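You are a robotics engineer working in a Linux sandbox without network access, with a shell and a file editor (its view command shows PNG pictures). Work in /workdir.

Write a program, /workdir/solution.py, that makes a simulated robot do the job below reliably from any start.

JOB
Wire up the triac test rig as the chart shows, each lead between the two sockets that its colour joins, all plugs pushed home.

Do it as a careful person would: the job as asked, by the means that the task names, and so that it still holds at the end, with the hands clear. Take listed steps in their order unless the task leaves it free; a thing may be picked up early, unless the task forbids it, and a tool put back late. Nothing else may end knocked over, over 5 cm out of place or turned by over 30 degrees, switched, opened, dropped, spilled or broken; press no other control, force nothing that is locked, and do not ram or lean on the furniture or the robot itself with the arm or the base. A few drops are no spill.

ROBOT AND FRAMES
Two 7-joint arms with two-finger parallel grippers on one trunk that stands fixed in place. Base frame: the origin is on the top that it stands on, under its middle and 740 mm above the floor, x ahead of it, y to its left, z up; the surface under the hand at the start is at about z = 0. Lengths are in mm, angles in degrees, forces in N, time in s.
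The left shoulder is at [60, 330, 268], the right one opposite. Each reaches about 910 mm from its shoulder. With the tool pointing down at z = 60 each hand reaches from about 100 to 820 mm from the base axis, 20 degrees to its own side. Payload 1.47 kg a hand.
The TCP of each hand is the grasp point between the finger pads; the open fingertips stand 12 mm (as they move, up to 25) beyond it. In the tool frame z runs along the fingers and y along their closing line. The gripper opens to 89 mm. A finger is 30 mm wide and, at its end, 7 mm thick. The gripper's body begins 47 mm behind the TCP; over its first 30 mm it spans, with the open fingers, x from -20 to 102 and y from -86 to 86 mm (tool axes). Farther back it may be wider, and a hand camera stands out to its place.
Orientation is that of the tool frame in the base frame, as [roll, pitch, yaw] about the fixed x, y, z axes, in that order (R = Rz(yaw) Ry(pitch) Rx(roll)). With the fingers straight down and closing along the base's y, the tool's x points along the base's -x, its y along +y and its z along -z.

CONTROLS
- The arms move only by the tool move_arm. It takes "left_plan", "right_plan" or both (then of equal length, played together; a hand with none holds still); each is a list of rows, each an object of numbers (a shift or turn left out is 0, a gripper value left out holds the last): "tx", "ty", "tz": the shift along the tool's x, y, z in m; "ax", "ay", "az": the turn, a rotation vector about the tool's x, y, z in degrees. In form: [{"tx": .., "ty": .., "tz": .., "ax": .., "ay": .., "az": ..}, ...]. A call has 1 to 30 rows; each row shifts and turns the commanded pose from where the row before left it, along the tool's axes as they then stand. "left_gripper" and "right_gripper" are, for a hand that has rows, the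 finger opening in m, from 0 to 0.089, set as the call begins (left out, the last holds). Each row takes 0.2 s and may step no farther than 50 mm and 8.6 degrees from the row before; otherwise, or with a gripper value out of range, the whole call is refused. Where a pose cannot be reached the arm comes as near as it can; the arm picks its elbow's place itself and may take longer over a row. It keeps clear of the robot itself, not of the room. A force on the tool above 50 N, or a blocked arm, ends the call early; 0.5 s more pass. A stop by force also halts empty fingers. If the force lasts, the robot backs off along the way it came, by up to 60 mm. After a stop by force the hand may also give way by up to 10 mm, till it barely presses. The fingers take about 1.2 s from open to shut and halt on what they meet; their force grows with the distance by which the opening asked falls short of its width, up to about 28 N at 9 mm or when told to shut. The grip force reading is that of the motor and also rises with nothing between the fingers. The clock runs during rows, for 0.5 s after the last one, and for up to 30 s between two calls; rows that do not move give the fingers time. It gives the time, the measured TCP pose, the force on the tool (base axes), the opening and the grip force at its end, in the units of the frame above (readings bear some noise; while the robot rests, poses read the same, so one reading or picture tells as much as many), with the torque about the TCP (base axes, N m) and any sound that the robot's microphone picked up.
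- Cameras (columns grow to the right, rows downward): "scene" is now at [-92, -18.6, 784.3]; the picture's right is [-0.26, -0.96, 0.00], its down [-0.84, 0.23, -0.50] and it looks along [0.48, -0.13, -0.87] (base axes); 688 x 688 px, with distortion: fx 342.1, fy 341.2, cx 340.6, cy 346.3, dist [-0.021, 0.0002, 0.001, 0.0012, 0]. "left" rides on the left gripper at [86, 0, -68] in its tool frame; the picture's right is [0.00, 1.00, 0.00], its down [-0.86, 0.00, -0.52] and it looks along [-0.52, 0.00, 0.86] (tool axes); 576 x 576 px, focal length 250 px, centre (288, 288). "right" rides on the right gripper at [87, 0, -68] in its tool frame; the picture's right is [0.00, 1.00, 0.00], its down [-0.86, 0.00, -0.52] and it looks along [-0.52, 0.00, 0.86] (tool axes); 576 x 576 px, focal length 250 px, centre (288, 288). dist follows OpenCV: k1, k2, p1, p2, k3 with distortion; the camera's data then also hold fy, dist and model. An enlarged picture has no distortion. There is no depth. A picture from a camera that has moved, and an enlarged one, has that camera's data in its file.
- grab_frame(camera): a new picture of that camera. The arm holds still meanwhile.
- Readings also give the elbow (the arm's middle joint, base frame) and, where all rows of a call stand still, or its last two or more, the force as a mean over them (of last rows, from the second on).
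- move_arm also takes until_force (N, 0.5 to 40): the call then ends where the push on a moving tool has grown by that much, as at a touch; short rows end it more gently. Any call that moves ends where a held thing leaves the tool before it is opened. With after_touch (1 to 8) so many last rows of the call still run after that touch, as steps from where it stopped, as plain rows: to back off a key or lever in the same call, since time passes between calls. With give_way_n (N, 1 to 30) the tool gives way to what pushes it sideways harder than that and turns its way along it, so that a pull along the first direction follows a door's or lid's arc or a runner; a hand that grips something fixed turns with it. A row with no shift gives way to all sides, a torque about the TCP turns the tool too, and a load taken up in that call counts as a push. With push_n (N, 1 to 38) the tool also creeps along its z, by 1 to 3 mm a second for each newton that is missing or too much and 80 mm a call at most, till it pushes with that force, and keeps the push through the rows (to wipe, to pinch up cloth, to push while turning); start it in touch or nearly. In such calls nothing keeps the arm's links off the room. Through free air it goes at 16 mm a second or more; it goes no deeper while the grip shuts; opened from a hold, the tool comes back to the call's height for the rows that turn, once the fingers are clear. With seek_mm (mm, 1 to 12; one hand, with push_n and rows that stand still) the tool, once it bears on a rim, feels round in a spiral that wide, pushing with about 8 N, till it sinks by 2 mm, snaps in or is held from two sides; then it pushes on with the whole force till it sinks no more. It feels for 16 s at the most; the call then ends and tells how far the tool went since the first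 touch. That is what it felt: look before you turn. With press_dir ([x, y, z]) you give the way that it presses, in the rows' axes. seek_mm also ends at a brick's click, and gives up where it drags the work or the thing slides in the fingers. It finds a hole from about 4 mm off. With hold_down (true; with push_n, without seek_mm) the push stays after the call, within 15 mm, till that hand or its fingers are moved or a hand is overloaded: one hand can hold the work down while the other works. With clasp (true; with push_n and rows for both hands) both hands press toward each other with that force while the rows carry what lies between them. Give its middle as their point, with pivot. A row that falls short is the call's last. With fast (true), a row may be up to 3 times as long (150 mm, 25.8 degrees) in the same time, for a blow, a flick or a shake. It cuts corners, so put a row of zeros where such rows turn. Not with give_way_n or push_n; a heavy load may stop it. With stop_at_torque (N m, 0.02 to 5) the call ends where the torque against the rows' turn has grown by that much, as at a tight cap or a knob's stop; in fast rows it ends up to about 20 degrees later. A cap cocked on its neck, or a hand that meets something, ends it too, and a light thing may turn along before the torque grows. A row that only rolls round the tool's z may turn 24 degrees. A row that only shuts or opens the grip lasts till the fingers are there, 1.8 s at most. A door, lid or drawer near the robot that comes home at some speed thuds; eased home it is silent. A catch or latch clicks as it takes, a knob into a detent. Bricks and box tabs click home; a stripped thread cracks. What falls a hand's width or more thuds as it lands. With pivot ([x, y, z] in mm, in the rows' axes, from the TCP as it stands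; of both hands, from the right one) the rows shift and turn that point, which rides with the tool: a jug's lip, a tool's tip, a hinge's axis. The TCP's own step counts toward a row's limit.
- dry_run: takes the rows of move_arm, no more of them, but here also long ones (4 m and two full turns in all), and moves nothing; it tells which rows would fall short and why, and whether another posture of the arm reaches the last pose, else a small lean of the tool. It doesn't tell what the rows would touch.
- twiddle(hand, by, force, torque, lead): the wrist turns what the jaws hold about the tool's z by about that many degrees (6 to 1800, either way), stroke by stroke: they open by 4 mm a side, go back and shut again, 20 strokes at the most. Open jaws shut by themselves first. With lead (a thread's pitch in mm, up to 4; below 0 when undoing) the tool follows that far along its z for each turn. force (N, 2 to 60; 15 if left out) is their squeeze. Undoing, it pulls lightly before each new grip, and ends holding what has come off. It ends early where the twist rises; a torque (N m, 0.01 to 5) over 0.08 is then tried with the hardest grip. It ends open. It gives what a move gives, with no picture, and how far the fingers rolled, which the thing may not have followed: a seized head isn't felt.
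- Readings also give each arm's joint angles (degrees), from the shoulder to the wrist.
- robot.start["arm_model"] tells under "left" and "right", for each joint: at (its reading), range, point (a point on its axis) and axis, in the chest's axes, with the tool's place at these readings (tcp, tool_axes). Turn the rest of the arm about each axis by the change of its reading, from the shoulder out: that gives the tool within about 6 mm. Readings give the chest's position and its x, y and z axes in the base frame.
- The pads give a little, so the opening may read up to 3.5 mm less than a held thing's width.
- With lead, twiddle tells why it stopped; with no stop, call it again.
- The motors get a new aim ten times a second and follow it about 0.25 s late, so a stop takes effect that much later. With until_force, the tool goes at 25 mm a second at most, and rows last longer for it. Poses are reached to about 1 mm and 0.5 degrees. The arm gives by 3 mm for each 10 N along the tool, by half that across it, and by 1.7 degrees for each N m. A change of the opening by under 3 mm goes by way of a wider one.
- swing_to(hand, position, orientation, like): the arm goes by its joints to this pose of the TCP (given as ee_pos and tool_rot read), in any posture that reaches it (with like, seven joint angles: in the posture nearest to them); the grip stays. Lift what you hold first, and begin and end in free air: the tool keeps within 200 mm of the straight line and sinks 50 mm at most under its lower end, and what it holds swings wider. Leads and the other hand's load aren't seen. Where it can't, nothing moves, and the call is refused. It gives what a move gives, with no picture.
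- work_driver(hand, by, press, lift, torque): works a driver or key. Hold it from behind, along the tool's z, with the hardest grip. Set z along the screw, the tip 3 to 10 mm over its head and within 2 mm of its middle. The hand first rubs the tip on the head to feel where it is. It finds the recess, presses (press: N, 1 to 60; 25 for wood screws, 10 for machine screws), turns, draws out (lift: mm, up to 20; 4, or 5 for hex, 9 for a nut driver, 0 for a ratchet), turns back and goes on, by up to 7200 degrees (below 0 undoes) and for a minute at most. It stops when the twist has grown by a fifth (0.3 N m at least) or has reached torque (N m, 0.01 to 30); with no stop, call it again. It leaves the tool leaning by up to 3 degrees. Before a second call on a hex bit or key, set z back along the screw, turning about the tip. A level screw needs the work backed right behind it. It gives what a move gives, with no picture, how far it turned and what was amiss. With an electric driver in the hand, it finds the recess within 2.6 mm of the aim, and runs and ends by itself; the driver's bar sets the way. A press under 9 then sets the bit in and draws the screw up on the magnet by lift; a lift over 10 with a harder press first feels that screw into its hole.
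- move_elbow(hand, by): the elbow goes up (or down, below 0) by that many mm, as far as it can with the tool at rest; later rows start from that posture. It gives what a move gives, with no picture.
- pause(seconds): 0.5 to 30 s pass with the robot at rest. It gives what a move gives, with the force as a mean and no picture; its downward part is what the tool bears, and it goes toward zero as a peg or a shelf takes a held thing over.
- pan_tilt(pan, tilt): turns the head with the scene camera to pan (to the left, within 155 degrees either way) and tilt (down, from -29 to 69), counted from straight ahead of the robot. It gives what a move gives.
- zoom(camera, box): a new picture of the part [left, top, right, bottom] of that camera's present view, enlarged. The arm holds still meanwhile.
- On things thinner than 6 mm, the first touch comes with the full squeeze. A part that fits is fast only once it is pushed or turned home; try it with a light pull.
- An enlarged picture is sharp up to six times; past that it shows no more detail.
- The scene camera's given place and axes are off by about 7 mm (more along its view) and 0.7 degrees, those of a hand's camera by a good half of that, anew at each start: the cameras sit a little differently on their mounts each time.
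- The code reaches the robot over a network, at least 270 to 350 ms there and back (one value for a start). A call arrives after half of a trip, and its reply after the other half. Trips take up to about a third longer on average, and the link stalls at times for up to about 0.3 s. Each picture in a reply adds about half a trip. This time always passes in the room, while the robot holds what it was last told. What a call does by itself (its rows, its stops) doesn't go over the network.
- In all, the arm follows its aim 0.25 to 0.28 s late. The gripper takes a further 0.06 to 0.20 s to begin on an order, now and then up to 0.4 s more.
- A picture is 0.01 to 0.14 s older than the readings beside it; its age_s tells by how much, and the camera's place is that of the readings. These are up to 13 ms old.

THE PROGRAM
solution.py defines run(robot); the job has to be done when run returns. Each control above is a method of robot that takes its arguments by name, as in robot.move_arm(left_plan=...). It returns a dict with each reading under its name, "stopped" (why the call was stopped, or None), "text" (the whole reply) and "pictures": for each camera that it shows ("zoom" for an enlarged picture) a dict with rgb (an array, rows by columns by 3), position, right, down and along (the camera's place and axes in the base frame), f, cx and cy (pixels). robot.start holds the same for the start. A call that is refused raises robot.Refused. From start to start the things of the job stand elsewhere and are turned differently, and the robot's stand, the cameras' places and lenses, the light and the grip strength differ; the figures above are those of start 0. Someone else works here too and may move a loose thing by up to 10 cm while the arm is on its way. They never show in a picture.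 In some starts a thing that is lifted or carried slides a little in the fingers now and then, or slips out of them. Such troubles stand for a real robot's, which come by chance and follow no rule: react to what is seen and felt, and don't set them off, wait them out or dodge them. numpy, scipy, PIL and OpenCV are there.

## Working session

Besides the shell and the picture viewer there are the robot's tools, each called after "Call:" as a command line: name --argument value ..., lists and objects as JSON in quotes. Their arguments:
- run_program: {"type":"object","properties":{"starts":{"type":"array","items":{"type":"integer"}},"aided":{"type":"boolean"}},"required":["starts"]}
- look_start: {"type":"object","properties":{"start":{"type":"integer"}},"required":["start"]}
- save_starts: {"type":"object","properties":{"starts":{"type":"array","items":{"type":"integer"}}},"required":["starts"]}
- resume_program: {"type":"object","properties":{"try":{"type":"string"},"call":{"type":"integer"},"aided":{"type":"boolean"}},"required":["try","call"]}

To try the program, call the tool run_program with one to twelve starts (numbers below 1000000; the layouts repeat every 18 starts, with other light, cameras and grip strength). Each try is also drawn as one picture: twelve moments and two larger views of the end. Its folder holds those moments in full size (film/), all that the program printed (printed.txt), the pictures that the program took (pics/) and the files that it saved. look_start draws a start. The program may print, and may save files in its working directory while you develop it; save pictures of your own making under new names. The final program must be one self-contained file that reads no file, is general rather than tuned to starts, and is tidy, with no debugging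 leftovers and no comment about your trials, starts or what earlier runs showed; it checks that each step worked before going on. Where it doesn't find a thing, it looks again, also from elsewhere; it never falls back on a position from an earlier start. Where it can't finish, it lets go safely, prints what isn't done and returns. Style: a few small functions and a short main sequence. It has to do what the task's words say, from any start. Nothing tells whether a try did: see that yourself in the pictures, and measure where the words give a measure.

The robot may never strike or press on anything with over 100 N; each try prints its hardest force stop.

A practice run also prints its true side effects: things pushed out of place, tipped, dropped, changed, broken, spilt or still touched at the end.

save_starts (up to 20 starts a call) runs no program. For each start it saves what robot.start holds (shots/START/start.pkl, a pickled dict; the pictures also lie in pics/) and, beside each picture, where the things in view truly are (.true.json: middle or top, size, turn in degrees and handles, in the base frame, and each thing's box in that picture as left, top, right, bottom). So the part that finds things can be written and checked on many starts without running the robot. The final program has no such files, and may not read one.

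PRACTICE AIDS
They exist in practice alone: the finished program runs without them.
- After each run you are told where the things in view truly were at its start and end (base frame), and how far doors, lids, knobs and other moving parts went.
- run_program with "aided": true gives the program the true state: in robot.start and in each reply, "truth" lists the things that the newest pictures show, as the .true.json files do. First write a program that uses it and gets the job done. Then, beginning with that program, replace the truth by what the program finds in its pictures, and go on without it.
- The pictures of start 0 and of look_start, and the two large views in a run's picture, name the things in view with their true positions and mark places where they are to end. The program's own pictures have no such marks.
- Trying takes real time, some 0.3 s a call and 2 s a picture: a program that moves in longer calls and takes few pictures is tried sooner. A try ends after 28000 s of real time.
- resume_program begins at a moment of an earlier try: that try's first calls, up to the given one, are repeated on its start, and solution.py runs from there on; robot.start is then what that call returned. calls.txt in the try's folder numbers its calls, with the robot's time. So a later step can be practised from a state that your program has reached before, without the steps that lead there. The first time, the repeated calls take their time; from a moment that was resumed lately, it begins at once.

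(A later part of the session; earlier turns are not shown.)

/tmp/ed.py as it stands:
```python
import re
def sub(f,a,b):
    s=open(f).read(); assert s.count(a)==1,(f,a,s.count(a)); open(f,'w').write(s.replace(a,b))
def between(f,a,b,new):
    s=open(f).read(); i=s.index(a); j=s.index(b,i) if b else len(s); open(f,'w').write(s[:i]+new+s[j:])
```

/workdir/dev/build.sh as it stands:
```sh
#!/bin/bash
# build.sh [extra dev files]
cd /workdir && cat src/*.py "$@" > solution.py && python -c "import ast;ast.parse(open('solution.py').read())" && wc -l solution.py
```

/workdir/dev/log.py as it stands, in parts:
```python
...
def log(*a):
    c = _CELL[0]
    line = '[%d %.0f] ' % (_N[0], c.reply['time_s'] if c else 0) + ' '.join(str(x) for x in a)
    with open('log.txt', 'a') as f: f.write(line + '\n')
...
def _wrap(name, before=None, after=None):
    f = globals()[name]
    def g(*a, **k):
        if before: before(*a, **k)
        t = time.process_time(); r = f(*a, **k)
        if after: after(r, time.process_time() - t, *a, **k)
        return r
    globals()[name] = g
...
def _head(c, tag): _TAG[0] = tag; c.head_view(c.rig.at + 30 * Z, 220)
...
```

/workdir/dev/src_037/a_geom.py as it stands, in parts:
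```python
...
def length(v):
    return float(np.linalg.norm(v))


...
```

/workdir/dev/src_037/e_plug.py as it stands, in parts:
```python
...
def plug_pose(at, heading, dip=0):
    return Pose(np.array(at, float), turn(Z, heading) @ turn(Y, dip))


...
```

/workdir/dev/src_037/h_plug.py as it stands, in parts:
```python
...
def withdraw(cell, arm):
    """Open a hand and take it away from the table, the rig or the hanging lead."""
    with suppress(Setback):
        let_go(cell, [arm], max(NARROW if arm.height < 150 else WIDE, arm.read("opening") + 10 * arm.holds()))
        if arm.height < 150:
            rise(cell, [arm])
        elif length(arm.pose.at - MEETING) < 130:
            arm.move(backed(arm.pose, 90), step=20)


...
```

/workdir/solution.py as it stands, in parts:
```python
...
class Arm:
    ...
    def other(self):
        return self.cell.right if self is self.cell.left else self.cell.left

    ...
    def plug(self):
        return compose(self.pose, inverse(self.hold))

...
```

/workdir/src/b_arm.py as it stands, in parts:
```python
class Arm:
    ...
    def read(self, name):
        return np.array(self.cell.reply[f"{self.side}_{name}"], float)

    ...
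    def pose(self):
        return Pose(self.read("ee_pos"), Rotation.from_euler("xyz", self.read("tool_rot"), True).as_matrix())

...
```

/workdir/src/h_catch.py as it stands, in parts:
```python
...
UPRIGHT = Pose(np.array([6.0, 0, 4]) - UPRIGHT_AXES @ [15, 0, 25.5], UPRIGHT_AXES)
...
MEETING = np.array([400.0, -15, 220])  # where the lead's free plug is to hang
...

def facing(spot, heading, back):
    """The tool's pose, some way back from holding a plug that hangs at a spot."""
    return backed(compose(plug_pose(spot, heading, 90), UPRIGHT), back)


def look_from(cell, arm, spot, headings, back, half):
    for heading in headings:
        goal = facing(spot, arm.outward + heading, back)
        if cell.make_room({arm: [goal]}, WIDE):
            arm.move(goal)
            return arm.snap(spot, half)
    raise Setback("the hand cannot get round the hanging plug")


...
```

```bash
cd /workdir; python - <<'EOF'
exec(open('dev/ed.py').read())
sub('src/h_catch.py','''    for heading in headings:
        goal = facing(spot, arm.outward + heading, back)
''','''    for farther, heading in product((0, 50), headings):
        goal = facing(spot, arm.outward + heading, back + farther)
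''')
sub('src/h_plug.py','''        elif length(arm.pose.at - MEETING) < 130:''','''        elif arm.height < 350 and length(arm.pose.at - MEETING) < 240:''')
EOF
for s in 1 2; do timeout 280 python dev/t_c6.py $s 48 60 > /tmp/c4_$s.txt 2>&1 & done; wait; cat /tmp/c4_1.txt /tmp/c4_2.txt | grep -E "FAIL|bad|noback"
```

```text
left second tilt 25 az 15 roll 70 angle 120 FAIL next back=True the hands find no way to the sockets 5.2s
left second tilt 40 az 30 roll 13 angle 120 FAIL look2 the hand cannot get round the hanging plug 2.4s[array([ 344., -159.,  220.]), array([ 20., -30.,  27., 132.,  40.,  46., 134.]), [['ok'], ['room ob0 ball0 192 other 16-19 16 [444.  33. 521.  50.] [468. -49. 553.  25.]']]]
   noback [ 19.  11.  27.  55. -17. 114. -96.] ['j4=44', 'j4=44'] [ 26.   3.  18. 128. 124.  21.  43.] ['room ob1 ball7 5 other 15-19 207 [ 259. -180.  395.   48.] [369.  -5. 584.  25.]', 'ok']
left second tilt 40 az 41 roll 65 angle -90 FAIL plan2 the plug hangs turned out of the hand's reach 5.4s
left second tilt 53 az 31 roll 54 angle 120 FAIL look2 the hand cannot get round the hanging plug 3.1s[array([ 380., -135.,  220.]), array([ 20., -27.,  22., 131.,  39.,  47., 129.]), [['ok'], ['room ob8 ball19 181 other 16-19 16 [479.  57. 521.  50.] [479. -27. 557.  25.]']]]
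right first l0 f0 tilt 53 az 30 roll 30 angle -210 FAIL look2 the hand cannot get round the hanging plug 5.1s[array([400., 156., 220.]), array([24., 30., 11., 61., 31., 97., 79.]), [['ok'], ['room ob2 ball16 146 other 15-19 19 [455. -64. 554.  48.] [389.  -7. 583.  25.]']]]
right first l25 f180 tilt 40 az -56 roll 73 angle 180 FAIL next back=True the hands find no way to change places 3.7s
   noback [ 25.   6.  12.  65.   3. 118.  22.] ['ok', 'ok'] [ -0.  31.  29. 113.  66.  90.  53.] ['room ob8 ball16 4 other 52-56 226 [389. -22. 242.   4.] [395.  61. 460.   4.]', 'room ob1 ball7 6 other 21-56 179 [420.  -5. 272.  18.] [395.  61. 460.   4.]']
left second tilt 25 az 39 roll 73 angle 90 FAIL look2 the hand cannot get round the hanging plug 1.3s[array([ 398., -115.,  220.]), array([ 18., -27.,  20., 131.,  40.,  49., 125.]), [['ok'], ['room ob2 ball16 172 other 16-19 17 [498.  76. 521.  50.] [504. -12. 548.  25.]']]]
   noback [ 64.  -7. -25.  81.   6. 111.  56.] ['room ob1 ball7 8 other 39-22 114 [400. -49. 436.   4.] [405.  -8. 307.  18.]', 'room ob1 ball7 6 other 43-22 127 [378. -57. 445.   4.] [405.  -8. 307.  18.]'] [ 42.  17. -16. 113.  61.  98.  75.] ['room ob8 ball16 7 other 10-51 155 [343. 192. 505.  54.] [364. -30. 524.  15.]', 'room ob8 ball16 7 other 10-51 185 [352. 224. 509.  54.] [364. -30. 524.  15.]']
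right second tilt 40 az -33 roll 15 angle -120 FAIL look2 the hand cannot get round the hanging plug 0.9s[array([353., 123., 220.]), array([  7., -13.,  23., 115.,  43.,  73.,  93.]), [['room ob1 ball7 106 other 17-19 16 [459. -69. 525.  48.] [471.  13. 556.  25.]'], ['ok']]]
right second tilt 53 az -48 roll 34 angle None FAIL plan the plug hangs turned out of the hand's reach 4.4s
left second tilt 32 az 22 roll 30 angle 180 FAIL look2 the hand cannot get round the hanging plug 1.6s[array([ 386., -151.,  220.]), array([ 23.,  -4.,  10., 107.,  39.,  69.,  96.]), [['room ob0 ball0 192 other 17-19 20 [417.  68. 529.  48.] [373.  -9. 556.  25.]'], ['room ob0 ball0 192 other 15-19 19 [404.  77. 538.  48.] [373.  -9. 556.  25.]']]]
right second tilt 25 az -27 roll 89 angle -120 FAIL look2 the hand cannot get round the hanging plug 1.3s[array([380., 105., 220.]), array([ 14., -10.,  13., 112.,  40.,  73.,  91.]), [['room ob2 ball16 173 other 17-19 18 [486. -87. 525.  48.] [479.  -3. 560.  25.]'], ['ok']]]
   noback [ 24.  -6.  21.  83.  28. 107. -18.] ['ok', 'ok'] [ 26.  17.  -2. 130.  62. 109.  45.] ['room ob8 ball16 1 other 6-19 120 [ 275. -268.  465.   56.] [ 307. -101.  572.   25.]', 'room ob8 ball16 1 other 6-19 155 [ 280. -311.  469.   56.] [ 307. -101.  572.   25.]']
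bad 11 of 48
right second tilt 25 az 14 roll 35 angle -120 FAIL look2 the hand cannot get round the hanging plug 1.4s[array([374., 108., 220.]), array([ 13., -10.,  15., 113.,  41.,  73.,  92.]), [['room ob1 ball7 104 other 17-19 14 [481. -84. 525.  48.] [477.  -1. 547.  25.]'], ['ok']]]
left second tilt 53 az 29 roll 88 angle 180 FAIL look2 the hand cannot get round the hanging plug 3.0s[array([ 447., -164.,  220.]), array([22.,  8.,  9., 93., 36., 71., 97.]), [['room ob0 ball0 192 other 17-19 15 [451.  56. 525.  48.] [404. -15. 546.  25.]'], ['ok']]]
left second tilt 53 az 59 roll 22 angle 120 FAIL look2 the hand cannot get round the hanging plug 1.7s[array([ 393., -120.,  220.]), array([ 18., -27.,  21., 131.,  40.,  48., 126.]), [['ok'], ['room ob8 ball19 152 other 16-19 17 [492.  72. 521.  50.] [481. -15. 549.  25.]']]]
   noback [ 150.  -22.  -82.   62.  -17.  126. -134.] ['ok', 'ok'] [  3.  25.  32. 112.  54.  89.  67.] ['room ob8 ball16 -11 other 10-51 256 [ 401. -279.  474.   54.] [337.  27. 562.  15.]', 'room ob1 ball7 7 other 21-39 202 [388. -24. 291.  18.] [346.  61. 495.   4.]']
   noback [  86.   34. -102.   52.   39.  118.  168.] ['ok', 'ok'] [ 19.  10.  20. 134. 171.  49. -24.] ['j5=175', 'j5=175']
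left second tilt 53 az 19 roll 20 angle 180 FAIL look2 the hand cannot get round the hanging plug 1.1s[array([ 412., -155.,  220.]), array([ 23.,   1.,   9., 101.,  38.,  70.,  96.]), [['room ob0 ball0 192 other 17-19 13 [416.  64. 525.  48.] [386. -11. 556.  25.]'], ['room ob8 ball19 117 other 15-19 20 [443.  54. 522.  48.] [386. -11. 556.  25.]']]]
right first l0 f0 tilt 32 az 14 roll 12 angle -150 FAIL look2 the hand cannot get round the hanging plug 1.0s[array([380., 138., 220.]), array([ 21.,  -6.,  10., 109.,  39.,  70.,  95.]), [['room ob1 ball7 106 other 17-19 10 [463. -67. 529.  48.] [459.   3. 573.  25.]'], ['ok']]]
left second tilt 40 az 22 roll 67 angle 150 FAIL look2 the hand cannot get round the hanging plug 2.0s[array([ 478., -136.,  220.]), array([18., 11.,  9., 89., 36., 75., 94.]), [['room ob2 ball64 168 other 17-19 20 [482.  83. 525.  48.] [436.   9. 555.  25.]'], ['ok']]]
left second tilt 25 az 19 roll 71 angle 120 FAIL look2 the hand cannot get round the hanging plug 1.5s[array([ 350., -148.,  220.]), array([ 18., -31.,  27., 133.,  42.,  47., 131.]), [['ok'], ['ok']]]
bad 7 of 48
```

```bash
cd /workdir; python - <<'EOF'
exec(open('dev/ed.py').read())
sub('src/h_catch.py','''    for farther, heading in product((0, 50), headings):
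        goal = facing(spot, arm.outward + heading, back + farther)
''','''    for flatter, heading in product((0, 20), headings):
        goal = facing(spot, arm.outward + heading, back, flatter)
''')
sub('src/h_catch.py','''def facing(spot, heading, back):''','''def facing(spot, heading, back, flatter=0):''')
sub('src/h_catch.py','''plug_pose(spot, heading, 90), UPRIGHT), back)''','''plug_pose(spot, heading, 90 + flatter), UPRIGHT), back)''')
EOF
for s in 1 2; do timeout 280 python dev/t_c6.py $s 40 60 > /tmp/c4_$s.txt 2>&1 & done; wait; cat /tmp/c4_1.txt /tmp/c4_2.txt | grep -E "FAIL|bad"; cat dev/log.py
```

```text
left second tilt 25 az 15 roll 70 angle 120 FAIL next back=True the hands find no way to the sockets 4.3s
left second tilt 40 az -5 roll 53 angle 120 FAIL next back=True the hands find no way to the sockets 2.2s
left first l25 f180 tilt 53 az -33 roll 51 angle -60 FAIL plan2 the plug hangs turned out of the hand's reach 0.6s
left first l0 f180 tilt 53 az 58 roll 18 angle -180 FAIL plan2 the plug hangs turned out of the hand's reach 2.4s
bad 4 of 40
right second tilt 53 az -31 roll 54 angle -180 FAIL plan2 the plug hangs turned out of the hand's reach 1.5s
bad 1 of 40


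# ======== dev logging
import pickle, time, traceback, sys, io
np.set_printoptions(precision=1, suppress=True, linewidth=170)
_LOG = []; _N = [0]; _CELL = [None]
def log(*a):
    c = _CELL[0]
    line = '[%d %.0f] ' % (_N[0], c.reply['time_s'] if c else 0) + ' '.join(str(x) for x in a)
    with open('log.txt', 'a') as f: f.write(line + '\n')
_init = Cell.__init__
def _i(self, robot): _init(self, robot); _CELL[0] = self
Cell.__init__ = _i
_call = Cell.call
CAP = 2600
class Cap(BaseException): pass
_CTX = ['']
def _c(self, name, **kw):
    if self.reply['time_s'] > CAP: raise Cap('time cap')
    try: r = _call(self, name, **kw)
    except Setback as e:
        log('REFUSED', name, str(e)[:200]); raise
    finally: _N[0] += 1
    extra = [l for l in r['text'].split('\n') if 'heard' in l or 'first touch' in l or 'short' in l]
    if r['stopped'] or extra:
        who = sys._getframe(1)
        while who.f_code.co_name in ('play', 'move', 'press', '_pl', 'take_posture', 'swing_to', '<genexpr>', 'swing', 'reach'): who = who.f_back
        log('    @' + who.f_code.co_name, name[:5], {k: v for k, v in kw.items() if 'plan' not in k and k not in ('press_dir','like','orientation','position')}, str(r['stopped'])[11:50], [e[:230].replace('the left tool went since the first ','').replace('the right tool went since the first ','') for e in extra],
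            *[(a.side[0], a.pose.at.round(), a.read('wrist_force')) for a in self.arms if r['stopped'] and a.side + '_plan' in kw])
    return r
Cell.call = _c
def _state(name):
    c = _CELL[0]
    d = {k: getattr(c, k) for k in ('wall', 'wiring', 'latched')}
    d['plugged'] = {n: tuple(p) for n, p in c.plugged.items()}
    d['rig'], d['chart'], d['covered'] = tuple(c.rig), tuple(c.chart), np.packbits(c.covered)
    d['arms'] = {a.side: (a.camera_fix, a.white) for a in (c.left, c.right)}
    d['reply'] = {k: v for k, v in c.reply.items() if k not in ('pictures', 'arm_model')}
    pickle.dump(d, open('state_%04d_%s.pkl' % (_N[0], name), 'wb'))
_snap = Arm.snap
def _s(self, spot, half):
    v = _snap(self, spot, half); v.tag = '%04d' % _N[0]
    cv2.imwrite('v%s.png' % v.tag, v.picture['rgb'][..., ::-1])
    pickle.dump(({k: x for k, x in v.picture.items() if k != 'rgb'}, self.camera_fix, self.white, spot, _CELL[0].reply.get('truth')), open('v%s.pkl' % v.tag, 'wb'))
    return v
Arm.snap = _s
def _truth(colour, at):
    best = None
    for t in _CELL[0].reply.get('truth') or []:
        if t['name'] == colour + ' plug' and length(np.array(t['centre']) - at) < 15: best = t
    return best
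def _wrap(name, before=None, after=None):
    f = globals()[name]
    def g(*a, **k):
        if before: before(*a, **k)
        t = time.process_time(); r = f(*a, **k)
        if after: after(r, time.process_time() - t, *a, **k)
        return r
    globals()[name] = g
def _ps(p): return None if p is None else '%s h%.0f' % (p.at.round(), np.degrees(np.arctan2(*(p.axes[:, 0] if abs(p.axes[2, 0]) < .7 else p.axes[:, 2])[1::-1])) % 360)
def _err(colour, p):
    t = _truth(colour, p.at)
    return 'no truth' if t is None else 'err %s tilt %.0f/%s yaw %.0f/%.0f' % ((p.at + 4 * p.axes[:, 0] - t['centre']) @ p.axes, np.degrees(np.arccos(min(1, -p.axes[2, 0]))), t['tilt'], heading_of(p.axes[:, 1]) % 90, t['yaw'] % 90)
def _settled(r, dt, cell, colour, views, p):
    if r is None: return log('  settle none', colour, _ps(p), [v.tag for v in views])
    log('  plug' if r.clear else '  heap', colour, _ps(r.pose), 'crowd %.2f exp %.2f' % (r.crowding, r.exposure), [v.tag for v in views], _err(colour, r.pose))
AIDED = lambda: 'truth' in _CELL[0].reply
def _inhand(arm, colour, tag):
    if AIDED(): arm.snap(arm.plug.at, 45)
    log('  INHAND', tag, arm.side, _err(colour, arm.plug), 'open', arm.read('opening'), arm.read('gripper_force'), 'F', arm.read('wrist_force'))
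_hv = Cell.head_view; _TAG = ['x']
def _h(c, spot, half):
    v = _hv(c, spot, half); cv2.imwrite('h%04d_%s.png' % (_N[0], _TAG[0]), v.picture['rgb'][..., ::-1]); _TAG[0] = 'x'; return v
Cell.head_view = _h
def _head(c, tag): _TAG[0] = tag; c.head_view(c.rig.at + 30 * Z, 220)
_COL = [None]
_wrap('lying', after=_settled)
_wrap('survey', after=lambda r, dt, c: (log('survey rig', c.rig.at, 'wall', c.wall, 'chart', c.chart.at, c.left.camera_fix, c.right.camera_fix, {k: [(round(float(h[0]), 2), *h[1].at[:2].round().tolist()) for h in v] for k, v in c.hints.items()}), _state('survey')))
_wrap('wire_lead', before=lambda c, colour, may_wait: (log('LEAD', colour, sorted(c.plugged)), _COL.__setitem__(0, colour)))
_wrap('glance', before=lambda c, spot: log('  glance', spot))
_wrap('track_rig', after=lambda r, dt, c: r and log('RIGMOVED', c.drift.at, '%.1f' % heading_of(c.drift.axes[:, 0])))
_wrap('approach', after=lambda r, dt, arm, picks: picks and log('  PICK %.1fs' % dt, arm.side, len(picks), r and (_ps(r.plug.pose), 'toolz', r.hold.axes[:, 2].round(2).tolist(), 'shift %.0f open %.0f' % ((r.hold.at + 25.5 * r.hold.axes[:, 2])[0], r.opening), 'q', arm.joints.round())))
_tk = take
def take(arm, colour, pick):
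    try: _tk(arm, colour, pick)
    finally: p, s = _SH[-1]; log('  gripped', arm.read('opening'), arm.read('gripper_force'), 'F', arm.read('wrist_force'), 'match', np.round(s, 2).tolist(), 'moved', p.at - pick.plug.pose.at, _err(colour, p))
_om = Outline.match; _SH = [None]
def _omm(o, fit): _SH[0] = r = _om(o, fit); _SH.append((fit.pose, r)); return r
Outline.match = _omm
_fh = fit_hanging
def fit_hanging(views, colour, plug, rolls=(0,)):
    try: return _fh(views, colour, plug, rolls)
    finally: p, s = _SH[-1]; log('  hanging', _ps(p), np.round(s, 2).tolist(), [v.tag for v in views], _err(colour, p))
_wrap('catch', before=lambda c, arm, colour: log(' CATCH', arm.side), after=lambda r, dt, c, arm, colour: log('  caught pushed %.1f' % (arm.hold.at - UPRIGHT.at)[2], arm.read('opening')))
_wrap('plan_catch', after=lambda r, dt, c, arm, plug, angles: log('  plan %.1fs' % dt, r[0], _ps(r[1]), 'awk %.0f' % awkwardness(arm, r[1])))
_wrap('hand_over', before=lambda c, arm: log(' HANDOVER', arm.side))
_wrap('plug_in', before=lambda c, colour: (log(' PLUGIN'), _TAG.__setitem__(0, 'spread')))
_BOW = [0]
_wrap('lowering', before=lambda c, s, b: _BOW.__setitem__(0, b))
_wrap('plan_lowering', after=lambda r, dt, c, colour: log('  seats %.1fs' % dt, 'bow', _BOW[0], [_ps(p) for p in r[0]]))
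_mr = Cell.make_room
def _m(c, ways, opening=OPEN):
    q0 = [(a.joints, a.pose.at) for a in c.arms]; r = _mr(c, ways, opening)
    for a, (q, at) in zip(c.arms, q0):
        if length(a.joints - q) > 3: log('   swivel', a.side, (a.joints - q).round(), a.pose.at - at)
    return r
Cell.make_room = _m
_press = Arm.press; _SEAT = [None]
def _pr(self, rows, force, **o):
    b = self.plug.at - _SEAT[0].at if self.hold and _SEAT[0] else None; at = self.pose.at
    _press(self, rows, force, **o); log('    press', force, 'from', b, 'by', self.pose.at - at, 'F', self.read('wrist_force'))
Arm.press = _pr
_wrap('push_home', before=lambda c, arm, seat: (_SEAT.__setitem__(0, seat), arm is c.left and _head(c, 'over'), _inhand(arm, _COL[0], 'over')), after=lambda r, dt, c, arm, seat: log('  PUSH', r, arm.plug.at - seat.at, 'F', arm.read('wrist_force'), 'open', arm.read('opening')))
_wrap('draw_out', before=lambda c, arms: (log('  DRAWOUT'), _head(c, 'fail'), [a.snap(a.plug.at + 10 * -Z, 60) for a in arms]))
_wrap('unplug', before=lambda c, colour: log(' MEND', colour))
_wrap('press_again', before=lambda c, arm, n: log(' MEND press', n), after=lambda r, dt, *a: log('  there', r))
_wrap('pull_up', before=lambda arm: (log('  PULLUP', arm.side), arm.hold and arm.snap(arm.plug.at + 10 * -Z, 50), _head(arm.cell, 'pull')))
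_td = touch_down
def touch_down(arm, seat, aside):
    h = arm.hold.at; _td(arm, seat, aside); log('    touch', aside, 'pin out by %.1f' % (h - arm.hold.at)[0])
_wrap('wire_lead', after=lambda r, dt, c, colour, may_wait: (log(' DONE', colour, c.latched, len(c.plugged)), _state('lead')))
_pre = presence; _PR = []
def presence(views, colour, spot):
    r = _pre(views, colour, spot); t = _truth(colour, spot + 10 * Z); _PR.append('%s %.2f|%s' % (colour[:3], r, t and round(t['centre'][2] - 58, 1))); return r
_wrap('put_aside', before=lambda c: log(' PUTASIDE'))
_wrap('check_plugs', before=lambda c: (_TAG.__setitem__(0, 'check'), _PR.clear()), after=lambda r, dt, c: log('CHECK', len(c.plugged), *_PR))
_print = print
def print(*a):
    e = sys.exc_info()[1]
    log('PRINT', *a, '' if e is None or isinstance(e, Setback) else 'Error ' + traceback.format_exc()[-700:]); (_print(*a) if a[0].startswith(('Not', 'All', 'Giv')) else None)
_run = run
def run(robot):
    try: _run(robot)
    except BaseException:
        log('CAP' if sys.exc_info()[0] is Cap else traceback.format_exc()[-1500:]); _print(traceback.format_exc()[-40:])
```

```bash
cd /workdir; sed -i "s/r\[0\], _ps(r\[1\]), 'awk %.0f' % awkwardness(arm, r\[1\])/r[0], _ps(r[2]), 'awk %.0f' % awkwardness(arm, r[2])/" dev/log.py
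cat > dev/x5.py <<'EOF'

CAP = 560
_pc = plan_catch; _K = [None]
def plan_catch(cell, arm, plug, angles):
    if _K[0] is None: _K[0] = int(abs(cell.robot.start['left_ee_pos'][0]) * 10) % 5
    if len(angles) > 1 and not cell.setbacks:
        lo = [150, 30, 90, 180, 120][_K[0] % 5]; _K[0] += 1
        log('  FORCE', lo); angles = [a for a in angles if a is not None and abs(a) >= lo]
    return _pc(cell, arm, plug, angles)
_wrap('turn_back', before=lambda c, arm, a: log('  back from', arm.plug.at, arm.other.plug.at), after=lambda r, dt, c, arm, a: (log('  back to', arm.plug.at, arm.other.plug.at, arm.read('wrist_force')), _head(c, 'back')))
EOF
dev/build.sh dev/log.py dev/x5.py
```

```text
1765 solution.py
```

Call:
run_program --starts '[0,3,13,5,11,16]' --aided true

```text
start 0: the program ran to its end; ended at 560 s after 263 calls; force stops 0; side effects: none; picture: runs/038_start0/film.png
truly, at the start (base frame, mm): black lead middle [484.0, 129.0, 3.0]; black plug middle [386.0, 146.0, 6.0], turned -89.0 degrees; black plug middle [386.0, 108.0, 6.0], turned -89.0 degrees; blue lead middle [303.0, 0.0, 3.0]; blue plug middle [205.0, 19.0, 6.0], turned -90.0 degrees; blue plug middle [205.0, -19.0, 6.0], turned -90.0 degrees; green lead middle [405.0, 26.0, 3.0]; green plug middle [308.0, 50.0, 6.0], turned -93.0 degrees; green plug middle [307.0, 12.0, 6.0], turned -93.0 degrees; red lead middle [291.0, -301.0, 3.0]; red plug middle [193.0, -276.0, 6.0], turned -89.0 degrees; red plug middle [194.0, -314.0, 6.0], turned -89.0 degrees; yellow lead middle [351.0, -400.0, 4.0]; yellow plug middle [251.0, -392.0, 6.0], turned -85.0 degrees; yellow plug middle [258.0, -430.0, 6.0], turned -84.0 degrees; purple lead middle [346.0, -447.0, 4.0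]
truly, at the end (base frame, mm): black lead middle [484.0, 129.0, 3.0]; black plug middle [386.0, 146.0, 6.0], turned -89.0 degrees; black plug middle [386.0, 108.0, 6.0], turned -89.0 degrees; blue lead middle [285.0, -101.0, 108.0]; blue plug middle [339.0, -137.0, 58.0], turned 14.0 degrees; blue plug middle [334.0, -61.0, 58.0], turned -167.0 degrees; green lead middle [345.0, 3.0, 16.0]; green plug middle [279.0, 74.0, 6.0], turned -86.0 degrees; green plug middle [249.0, 29.0, 6.0], turned 165.0 degrees; red lead middle [466.0, -157.0, 104.0]; red plug middle [411.0, -93.0, 58.0], turned -166.0 degrees; red plug middle [420.0, -207.0, 58.0], turned -95.0 degrees; yellow lead middle [351.0, -400.0, 4.0]; yellow plug middle [251.0, -392.0, 6.0], turned -85.0 degrees; yellow plug middle [258.0, -430.0, 6.0], turned -84.0 degrees; purple lead middle [346.0, -447.0, 4.0]
^^^^^^^^^^^^^^
<run_path>.Cap: time cap

start 3: the program ran to its end; ended at 562 s after 266 calls; force stops 0; side effects: none; picture: runs/038_start3/film.png
truly, at the start (base frame, mm): black lead middle [268.0, 275.0, 3.0]; black plug middle [169.0, 254.0, 6.0], turned -62.0 degrees; black plug middle [187.0, 220.0, 6.0], turned -62.0 degrees; blue lead middle [305.0, 163.0, 3.0]; blue plug middle [207.0, 181.0, 6.0], turned -90.0 degrees; blue plug middle [207.0, 143.0, 6.0], turned -90.0 degrees; green lead middle [214.0, 28.0, 3.0]; green plug middle [164.0, 9.0, 6.0], turned -119.0 degrees; green plug middle [146.0, -25.0, 6.0], turned -119.0 degrees; red lead middle [461.0, -290.0, 3.0]; red plug middle [364.0, -269.0, 6.0], turned -91.0 degrees; red plug middle [363.0, -307.0, 6.0], turned -91.0 degrees; yellow lead middle [381.0, -333.0, 3.0]; yellow plug middle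 [279.0, -328.0, 6.0], turned -74.0 degrees; yellow plug middle [289.0, -364.0, 6.0], turned -74.0 degrees; purple lead middle [307.0, -435.0, 3.0]
truly, at the end (base frame, mm): black lead middle [268.0, 275.0, 3.0]; black plug middle [169.0, 254.0, 6.0], turned -62.0 degrees; black plug middle [187.0, 220.0, 6.0], turned -62.0 degrees; blue lead middle [305.0, 163.0, 3.0]; blue plug middle [207.0, 181.0, 6.0], turned -90.0 degrees; blue plug middle [207.0, 143.0, 6.0], turned -90.0 degrees; green lead middle [214.0, 28.0, 3.0]; green plug middle [164.0, 9.0, 6.0], turned -119.0 degrees; green plug middle [146.0, -25.0, 6.0], turned -119.0 degrees; red lead middle [409.0, -86.0, 84.0]; red plug middle [354.0, -38.0, 58.0], turned 108.0 degrees; red plug middle [369.0, -151.0, 58.0], turned -92.0 degrees; yellow lead middle [352.0, -133.0, 83.0]; yellow plug middle [359.0, -76.0, 58.0], turned -73.0 degrees; yellow plug middle [374.0, -189.0, 58.0], turned -2.0 degrees; purple lead middle [307.0, -435.0, 3.0]
^^^^^^^^^^^^^^
<run_path>.Cap: time cap

start 13: the program ran to its end; ended at 568 s after 252 calls; force stops 0; side effects: rig yellow lead a is still touched; rig yellow lead b is still touched; rig red lead is still touched; picture: runs/038_start13/film.png
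truly, at the start (base frame, mm): black lead middle [461.0, 194.0, 3.0]; black plug middle [373.0, 239.0, 6.0], turned -107.0 degrees; black plug middle [362.0, 203.0, 6.0], turned -107.0 degrees; blue lead middle [392.0, 157.0, 3.0]; blue plug middle [292.0, 171.0, 6.0], turned -74.0 degrees; blue plug middle [302.0, 134.0, 6.0], turned -74.0 degrees; green lead middle [287.0, 47.0, 3.0]; green plug middle [191.0, 62.0, 6.0], turned -92.0 degrees; green plug middle [189.0, 24.0, 6.0], turned -92.0 degrees; red lead middle [261.0, -223.0, 3.0]; red plug middle [162.0, -208.0, 6.0], turned -64.0 degrees; red plug middle [179.0, -243.0, 6.0], turned -64.0 degrees; yellow lead middle [324.0, -293.0, 3.0]; yellow plug middle [225.0, -305.0, 6.0], turned -72.0 degrees; yellow plug middle [237.0, -341.0, 6.0], turned -72.0 degrees; purple lead middle [450.0, -455.0, 3.0]
truly, at the end (base frame, mm): black lead middle [461.0, 194.0, 3.0]; black plug middle [373.0, 239.0, 6.0], turned -107.0 degrees; black plug middle [362.0, 203.0, 6.0], turned -107.0 degrees; blue lead middle [392.0, 157.0, 3.0]; blue plug middle [292.0, 171.0, 6.0], turned -74.0 degrees; blue plug middle [302.0, 134.0, 6.0], turned -74.0 degrees; green lead middle [287.0, 47.0, 3.0]; green plug middle [191.0, 62.0, 6.0], turned -92.0 degrees; green plug middle [189.0, 24.0, 6.0], turned -92.0 degrees; red lead middle [391.0, -101.0, 79.0]; red plug middle [387.0, -32.0, 58.0], turned -78.0 degrees; red plug middle [392.0, -146.0, 58.0], turned -7.0 degrees; yellow lead middle [436.0, -126.0, 120.0]; yellow plug middle [388.0, -70.0, 85.0], turned -168.0 degrees; yellow plug middle [393.0, -180.0, 86.0], turned -8.0 degrees; purple lead middle [450.0, -455.0, 3.0]
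^^^^^^^^^^^^^^
<run_path>.Cap: time cap

start 5: the program ran to its end; ended at 564 s after 261 calls; force stops 0; side effects: rig yellow lead a is still touched; picture: runs/038_start5/film.png
truly, at the start (base frame, mm): black lead middle [385.0, 132.0, 3.0]; black plug middle [310.0, 197.0, 6.0], turned -120.0 degrees; black plug middle [291.0, 164.0, 6.0], turned -120.0 degrees; blue lead middle [256.0, -16.0, 3.0]; blue plug middle [164.0, 16.0, 6.0], turned -104.0 degrees; blue plug middle [155.0, -21.0, 6.0], turned -104.0 degrees; green lead middle [467.0, 71.0, 3.0]; green plug middle [371.0, 44.0, 6.0], turned -63.0 degrees; green plug middle [388.0, 10.0, 6.0], turned -63.0 degrees; red lead middle [261.0, -190.0, 3.0]; red plug middle [167.0, -222.0, 6.0], turned -60.0 degrees; red plug middle [186.0, -255.0, 6.0], turned -60.0 degrees; yellow lead middle [296.0, -379.0, 3.0]; yellow plug middle [196.0, -377.0, 6.0], turned -80.0 degrees; yellow plug middle [203.0, -415.0, 6.0], turned -80.0 degrees; purple lead middle [318.0, -495.0, 3.0]
truly, at the end (base frame, mm): black lead middle [385.0, 132.0, 3.0]; black plug middle [310.0, 197.0, 6.0], turned -120.0 degrees; black plug middle [291.0, 164.0, 6.0], turned -120.0 degrees; blue lead middle [256.0, -16.0, 3.0]; blue plug middle [164.0, 16.0, 6.0], turned -104.0 degrees; blue plug middle [155.0, -21.0, 6.0], turned -104.0 degrees; green lead middle [467.0, 71.0, 3.0]; green plug middle [371.0, 44.0, 6.0], turned -63.0 degrees; green plug middle [388.0, 10.0, 6.0], turned -63.0 degrees; red lead middle [409.0, -150.0, 125.0]; red plug middle [413.0, -96.0, 58.0], turned 112.0 degrees; red plug middle [418.0, -210.0, 58.0], turned -17.0 degrees; yellow lead middle [348.0, 40.0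, 380.0]; yellow plug middle [385.0, 60.0, 465.0], turned 75.0 degrees; yellow plug middle [352.0, 38.0, 215.0], turned -60.0 degrees; purple lead middle [318.0, -495.0, 3.0]
^^^^^^^^^^^^^^
<run_path>.Cap: time cap

start 11: the program ran to its end; ended at 581 s after 261 calls; force stops 1, the hardest at 68 N; side effects: rig blue lead is still touched; picture: runs/038_start11/film.png
truly, at the start (base frame, mm): black lead middle [243.0, 96.0, 3.0]; black plug middle [145.0, 112.0, 6.0], turned -88.0 degrees; black plug middle [146.0, 74.0, 6.0], turned -88.0 degrees; blue lead middle [388.0, 144.0, 3.0]; blue plug middle [293.0, 171.0, 6.0], turned -95.0 degrees; blue plug middle [289.0, 133.0, 6.0], turned -95.0 degrees; green lead middle [269.0, 43.0, 3.0]; green plug middle [181.0, 19.0, 6.0], turned -78.0 degrees; green plug middle [188.0, -18.0, 6.0], turned -78.0 degrees; red lead middle [251.0, -252.0, 3.0]; red plug middle [176.0, -183.0, 6.0], turned -110.0 degrees; red plug middle [164.0, -219.0, 6.0], turned -110.0 degrees; yellow lead middle [288.0, -349.0, 4.0]; yellow plug middle [208.0, -289.0, 6.0], turned -114.0 degrees; yellow plug middle [191.0, -325.0, 6.0], turned -117.0 degrees; purple lead middle [313.0, -354.0, 4.0]
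truly, at the end (base frame, mm): black lead middle [243.0, 97.0, 3.0]; black plug middle [145.0, 112.0, 6.0], turned -88.0 degrees; black plug middle [146.0, 74.0, 6.0], turned -88.0 degrees; blue lead middle [239.0, 53.0, 15.0]; blue plug middle [296.0, 81.0, 13.0], turned -35.0 degrees; blue plug middle [287.0, 47.0, 11.0], turned 118.0 degrees; green lead middle [229.0, 40.0, 3.0]; green plug middle [139.0, 26.0, 6.0], turned -84.0 degrees; green plug middle [134.0, 13.0, 6.0], turned -91.0 degrees; red lead middle [233.0, -258.0, 3.0]; red plug middle [159.0, -184.0, 6.0], turned -121.0 degrees; red plug middle [156.0, -214.0, 6.0], turned -120.0 degrees; yellow lead middle [288.0, -349.0, 4.0]; yellow plug middle [208.0, -289.0, 6.0], turned -114.0 degrees; yellow plug middle [191.0, -325.0, 6.0], turned -117.0 degrees; purple lead middle [313.0, -354.0, 4.0]
^^^^^^^^^^^^^^
<run_path>.Cap: time cap

start 16: the program ran to its end; ended at 562 s after 270 calls; force stops 0; side effects: none; picture: runs/038_start16/film.png
truly, at the start (base frame, mm): black lead middle [295.0, 162.0, 3.0]; black plug middle [201.0, 192.0, 6.0], turned -98.0 degrees; black plug middle [194.0, 154.0, 6.0], turned -95.0 degrees; blue lead middle [368.0, 147.0, 4.0]; blue plug middle [270.0, 174.0, 6.0], turned -97.0 degrees; blue plug middle [273.0, 134.0, 6.0], turned -95.0 degrees; green lead middle [458.0, 73.0, 3.0]; green plug middle [362.0, 84.0, 6.0], turned -87.0 degrees; green plug middle [364.0, 47.0, 6.0], turned -87.0 degrees; red lead middle [312.0, -248.0, 3.0]; red plug middle [210.0, -249.0, 6.0], turned -71.0 degrees; red plug middle [223.0, -285.0, 6.0], turned -71.0 degrees; yellow lead middle [471.0, -311.0, 3.0]; yellow plug middle [371.0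, -314.0, 6.0], turned -77.0 degrees; yellow plug middle [379.0, -351.0, 6.0], turned -77.0 degrees; purple lead middle [267.0, -394.0, 3.0]
truly, at the end (base frame, mm): black lead middle [295.0, 162.0, 3.0]; black plug middle [201.0, 192.0, 6.0], turned -98.0 degrees; black plug middle [194.0, 154.0, 6.0], turned -95.0 degrees; blue lead middle [368.0, 147.0, 4.0]; blue plug middle [270.0, 174.0, 6.0], turned -97.0 degrees; blue plug middle [273.0, 134.0, 6.0], turned -95.0 degrees; green lead middle [458.0, 73.0, 3.0]; green plug middle [362.0, 84.0, 6.0], turned -87.0 degrees; green plug middle [364.0, 47.0, 6.0], turned -87.0 degrees; red lead middle [465.0, -101.0, 71.0]; red plug middle [421.0, -47.0, 58.0], turned 180.0 degrees; red plug middle [420.0, -161.0, 58.0], turned 0.0 degrees; yellow lead middle [470.0, -143.0, 95.0]; yellow plug middle [421.0, -85.0, 58.0], turned -171.0 degrees; yellow plug middle [419.0, -200.0, 58.0], turned -10.0 degrees; purple lead middle [267.0, -394.0, 3.0]
^^^^^^^^^^^^^^
<run_path>.Cap: time cap
```

```bash
cd /workdir; cp dev/final_037.py solution.py; cut -c1-260 runs/038_start11/log.txt | grep -v -E "settle none|glance"
```

```text
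[46 78] survey rig [ 342.9 -106.4   48. ] wall -490.0 chart [633.7 -23.6 112.9] [-3.2 -0.7 -0.2  0.3 -0.2 -0. ] [ 1.1  5.3  3.5  0.2  0.3 -0.1] {'red': [(0.77, 179.0, -183.0), (0.76, 169.0, -219.0), (0.51, 167.0, -218.0)], 'yellow': [(0.77, 192.0, -328.0), (0.
[46 78] LEAD red []
[54 95]   plug red [ 180. -184.    6.] h160 crowd 0.00 exp 0.54 ['0051', '0054'] err [-0.5 -0.2  0. ] tilt 90/90 yaw 70/70
[54 95]   plug red [ 167. -220.    6.] h161 crowd 0.00 exp 0.59 ['0051', '0054'] err [ 0.5 -0.1  0. ] tilt 90/90 yaw 71/70
[54 95]   PICK 3.7s left 25 None
[55 104]   PICK 1.3s right 26 None
[55 104] LEAD yellow []
[62 116]   plug yellow [ 194. -327.    6.] h153 crowd 0.00 exp 0.32 ['0059', '0062'] err [0.3 0.8 0. ] tilt 90/90 yaw 63/63
[62 116]   plug yellow [ 212. -291.    6.] h156 crowd 0.05 exp 0.66 ['0059', '0062'] err [-0.2  0.5  0. ] tilt 90/90 yaw 66/66
[63 121]   PICK 2.2s left 40 None
[63 121] LEAD blue []
[70 137]   plug blue [297. 171.   6.] h175 crowd 0.00 exp 1.00 ['0067', '0070'] err [ 0.2 -0.1  0. ] tilt 90/90 yaw 85/85
[70 137]   plug blue [294. 133.   6.] h176 crowd 0.08 exp 1.00 ['0067', '0070'] err [-0.6 -0.   0. ] tilt 90/90 yaw 86/85
[73 149]   PICK 0.1s left 80 ('[294. 133.   6.] h176', 'toolz', [0.0, 0.0, -1.0], 'shift 0 open 26', 'q', array([  45.,  -22.,   -6.,  159.,   -3.,   44., -141.]))
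[78 156]   gripped 12.0 28.2 F [0.9 0.  0.6] match [0.96] moved [-0.1 -0.3  0. ] err [-0.5  0.2  0. ] tilt 90/90 yaw 85/85
[78 156]  CATCH right
[90 197]   hanging [402. -18. 220.] h268 [0.94, 0.95, 0.83] ['0084', '0087', '0090'] err [-0.6 -0.1 -0.9] tilt 2/3 yaw 88/88
[90 197]   FORCE 180
[90 197] PRINT The blue lead: the plug hangs turned out of the hand's reach. 
[92 206]  CATCH right
[104 225]   hanging [404. -19. 220.] h296 [0.95, 0.89, 0.88] ['0098', '0101', '0104'] err [-0.9  0.8 -0.7] tilt 2/2 yaw 26/28
[104 225]   plan 0.1s None [404. -19. 220.] h296 awk 11
[107 229]   hanging [404. -19. 220.] h296 [0.92, 0.93, 0.88, 0.9] ['0098', '0101', '0104', '0107'] err [-0.9  0.7 -0.6] tilt 2/2 yaw 26/28
[112 237]   caught pushed 7.5 12.0
[112 237]  HANDOVER left
[115 245]  CATCH left
[127 270]   hanging [401. -20. 225.] h110 [0.95, 0.83, 0.91] ['0121', '0124', '0127'] err [0.5 1.  0.3] tilt 13/14 yaw 20/20
[127 270]   plan 0.2s None [401. -20. 225.] h110 awk 4
[130 275]   hanging [401. -20. 225.] h111 [0.95, 0.92, 0.95, 0.92] ['0121', '0124', '0127', '0130'] err [0.5 1.  0.3] tilt 13/14 yaw 21/20
[135 282]   caught pushed 0.0 11.9
[135 282]  PLUGIN
[138 290]    swivel right [-68.  -6.  51.  -1.  16.   4. -13.] [-0.2  0.1  0.4]
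[138 290]   seats 2.7s bow 0 ['[306. -10.  62.] h58', '[303. -86.  62.] h278']
[144 306]   INHAND over left err [ 2.6  0.5 -0.5] tilt 0/1 yaw 59/59 open 11.9 27.8 F [ 1.4  0.2 -0.2]
[146 309]     @touch_down move_ {'until_force': 3} row 5 (left hand): the force on the too [] ('l', array([304.,  -0.,  99.]), array([0.4, 0.6, 0.4]))
[147 311]     touch [0. 7. 0.] pin out by -2.4
[148 312]     @push_home move_ {'until_force': 3} row 4 (left hand): the force on the too [] ('l', array([310.,  -4.,  94.]), array([ 2.8, -0.7, -0.6]))
[149 315]     @_pr move_ {'push_n': 16, 'give_way_n': 2}  ['heard: snap']
[150 316]     press 16 from [ 0.6 -0.2 11.2] by [  0.2   0.1 -11.5] F [ 0.   0.  -0.4]
[150 316]   PUSH True [ 0.6  0.  -0.3] F [ 0.   0.  -0.4] open 11.9
[152 317]   INHAND over right err [ 5.2 -0.1 -7. ] tilt 0/1 yaw 8/8 open 12.0 27.6 F [ 0.3 -0.6 -0.6]
[154 321]     @touch_down move_ {'until_force': 3} row 5 (right hand): the force on the to [] ('r', array([ 312., -100.,   93.]), array([-0.6,  0.1,  1.1]))
[155 322]     touch [0. 7. 0.] pin out by -4.6
[156 323]     @push_home move_ {'until_force': 3} row 3 (right hand): the force on the to [] ('r', array([ 306., -101.,   93.]), array([-0.6, -0.2,  0.9]))
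[157 333]     @_pr move_ {'push_n': 9, 'seek_mm': 8} row 2 (right hand): it sank and bears a ['touch: [-1.2, 5.3, -10.7]'] ('r', array([305., -96.,  82.]), array([0.8, 1.2, 0.7]))
[158 334]     press 9 from [ 0.5 -0.4 15.7] by [ -0.9   5.5 -10.9] F [0.1 0.5 0.4]
[159 336]     @_pr move_ {'push_n': 16, 'give_way_n': 2}  ['heard: snap']
[160 338]     press 16 from [-0.4  5.5  5.1] by [ 0.2  0.1 -5. ] F [0.1 0.6 0.2]
[160 338]   PUSH True [-0.3  5.6  0.2] F [0.1 0.6 0.2] open 12.0
[164 356]  DONE blue 2 2
[164 356] LEAD red [6, 8]
[173 378]   plug red [ 167. -220.    6.] h160 crowd 0.00 exp 1.00 ['0170', '0173'] err [ 0.9 -0.3  0. ] tilt 90/90 yaw 70/70
[173 378]   plug red [ 180. -184.    6.] h160 crowd 0.00 exp 1.00 ['0170', '0173'] err [ 0.1 -0.4  0. ] tilt 90/90 yaw 70/70
[173 378]   PICK 1.1s right 26 None
[174 387]   PICK 4.9s left 25 None
[174 387] LEAD yellow [6, 8]
[181 402]   plug yellow [ 194. -327.    6.] h153 crowd 0.01 exp 0.34 ['0178', '0181'] err [0.2 0.7 0. ] tilt 90/90 yaw 63/63
[181 402]   plug yellow [ 212. -291.    6.] h156 crowd 0.08 exp 0.69 ['0178', '0181'] err [-0.4  0.5  0. ] tilt 90/90 yaw 66/66
[182 408]   PICK 2.8s left 40 None
[182 408] LEAD green [6, 8]
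[191 423]   plug green [192. -17.   6.] h193 crowd 0.00 exp 1.00 ['0188', '0191'] err [-0.7 -0.4  0. ] tilt 90/90 yaw 13/12
[191 423]   plug green [185.  21.   6.] h192 crowd 0.00 exp 1.00 ['0188', '0191'] err [ 0.  -0.8  0. ] tilt 90/90 yaw 12/12
[195 431]   PICK 0.1s left 53 ('[192. -17.   6.] h193', 'toolz', [0.0, 0.0, -1.0], 'shift 0 open 26', 'q', array([ 81.,  -9., -12., 146.,  -3.,  42., -97.]))
[199 437]     @take move_ {'until_force': 5} row 3 (left hand): the force on the too [] ('l', array([194., -18.,  33.]), array([ 2.3, -0.4,  2.8]))
[201 440]   gripped 3.0 25.2 F [ 1.   0.1 10.5] match [0.96] moved [ 0.  -0.4  0. ] err [-0.5 -4.1 -2. ] tilt 90/90 yaw 12/13
[201 440]  CATCH right
[203 450]     @hoist move_ {'until_force': 20} row 7 (left hand): the force on the too [] ('l', array([194., -15., 224.]), array([ 1. , -0.6, -3.5]))
[204 454]     @hoist move_ {} row 13 (left hand): the force on the to [] ('l', array([197., -21.,  76.]), array([0.3, 1.9, 6.1]))
[204 454] PRINT The green lead: stopped in row 13 (left hand): the force on the tool passed its limit at 68 N (the readings are from after the stop); the commanded pose is now the measured one. 
[205 455]  CATCH right
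[206 464]     @hoist move_ {'until_force': 20} row 6 (left hand): the force on the too ['heard: pop'] ('l', array([198., -21., 253.]), array([ 3.1, -4.6, -9.7]))
[206 464] PRINT The green lead: the lead is caught or has slipped. 
[207 465]  CATCH right
[208 478]     @hoist move_ {'until_force': 20}  ['heard: pop']
[216 492] PRINT The green lead: no plug is seen hanging. 
[217 494]  CATCH right
[226 506] PRINT The green lead: no plug is seen hanging. 
[227 508]  CATCH right
[236 520] PRINT The green lead: no plug is seen hanging. 
[237 522]  CATCH right
[246 535] PRINT The green lead: no plug is seen hanging. 
[247 537]  CATCH right
[256 550] PRINT The green lead: no plug is seen hanging. 
[257 552]  PUTASIDE
[261 581] CAP
```

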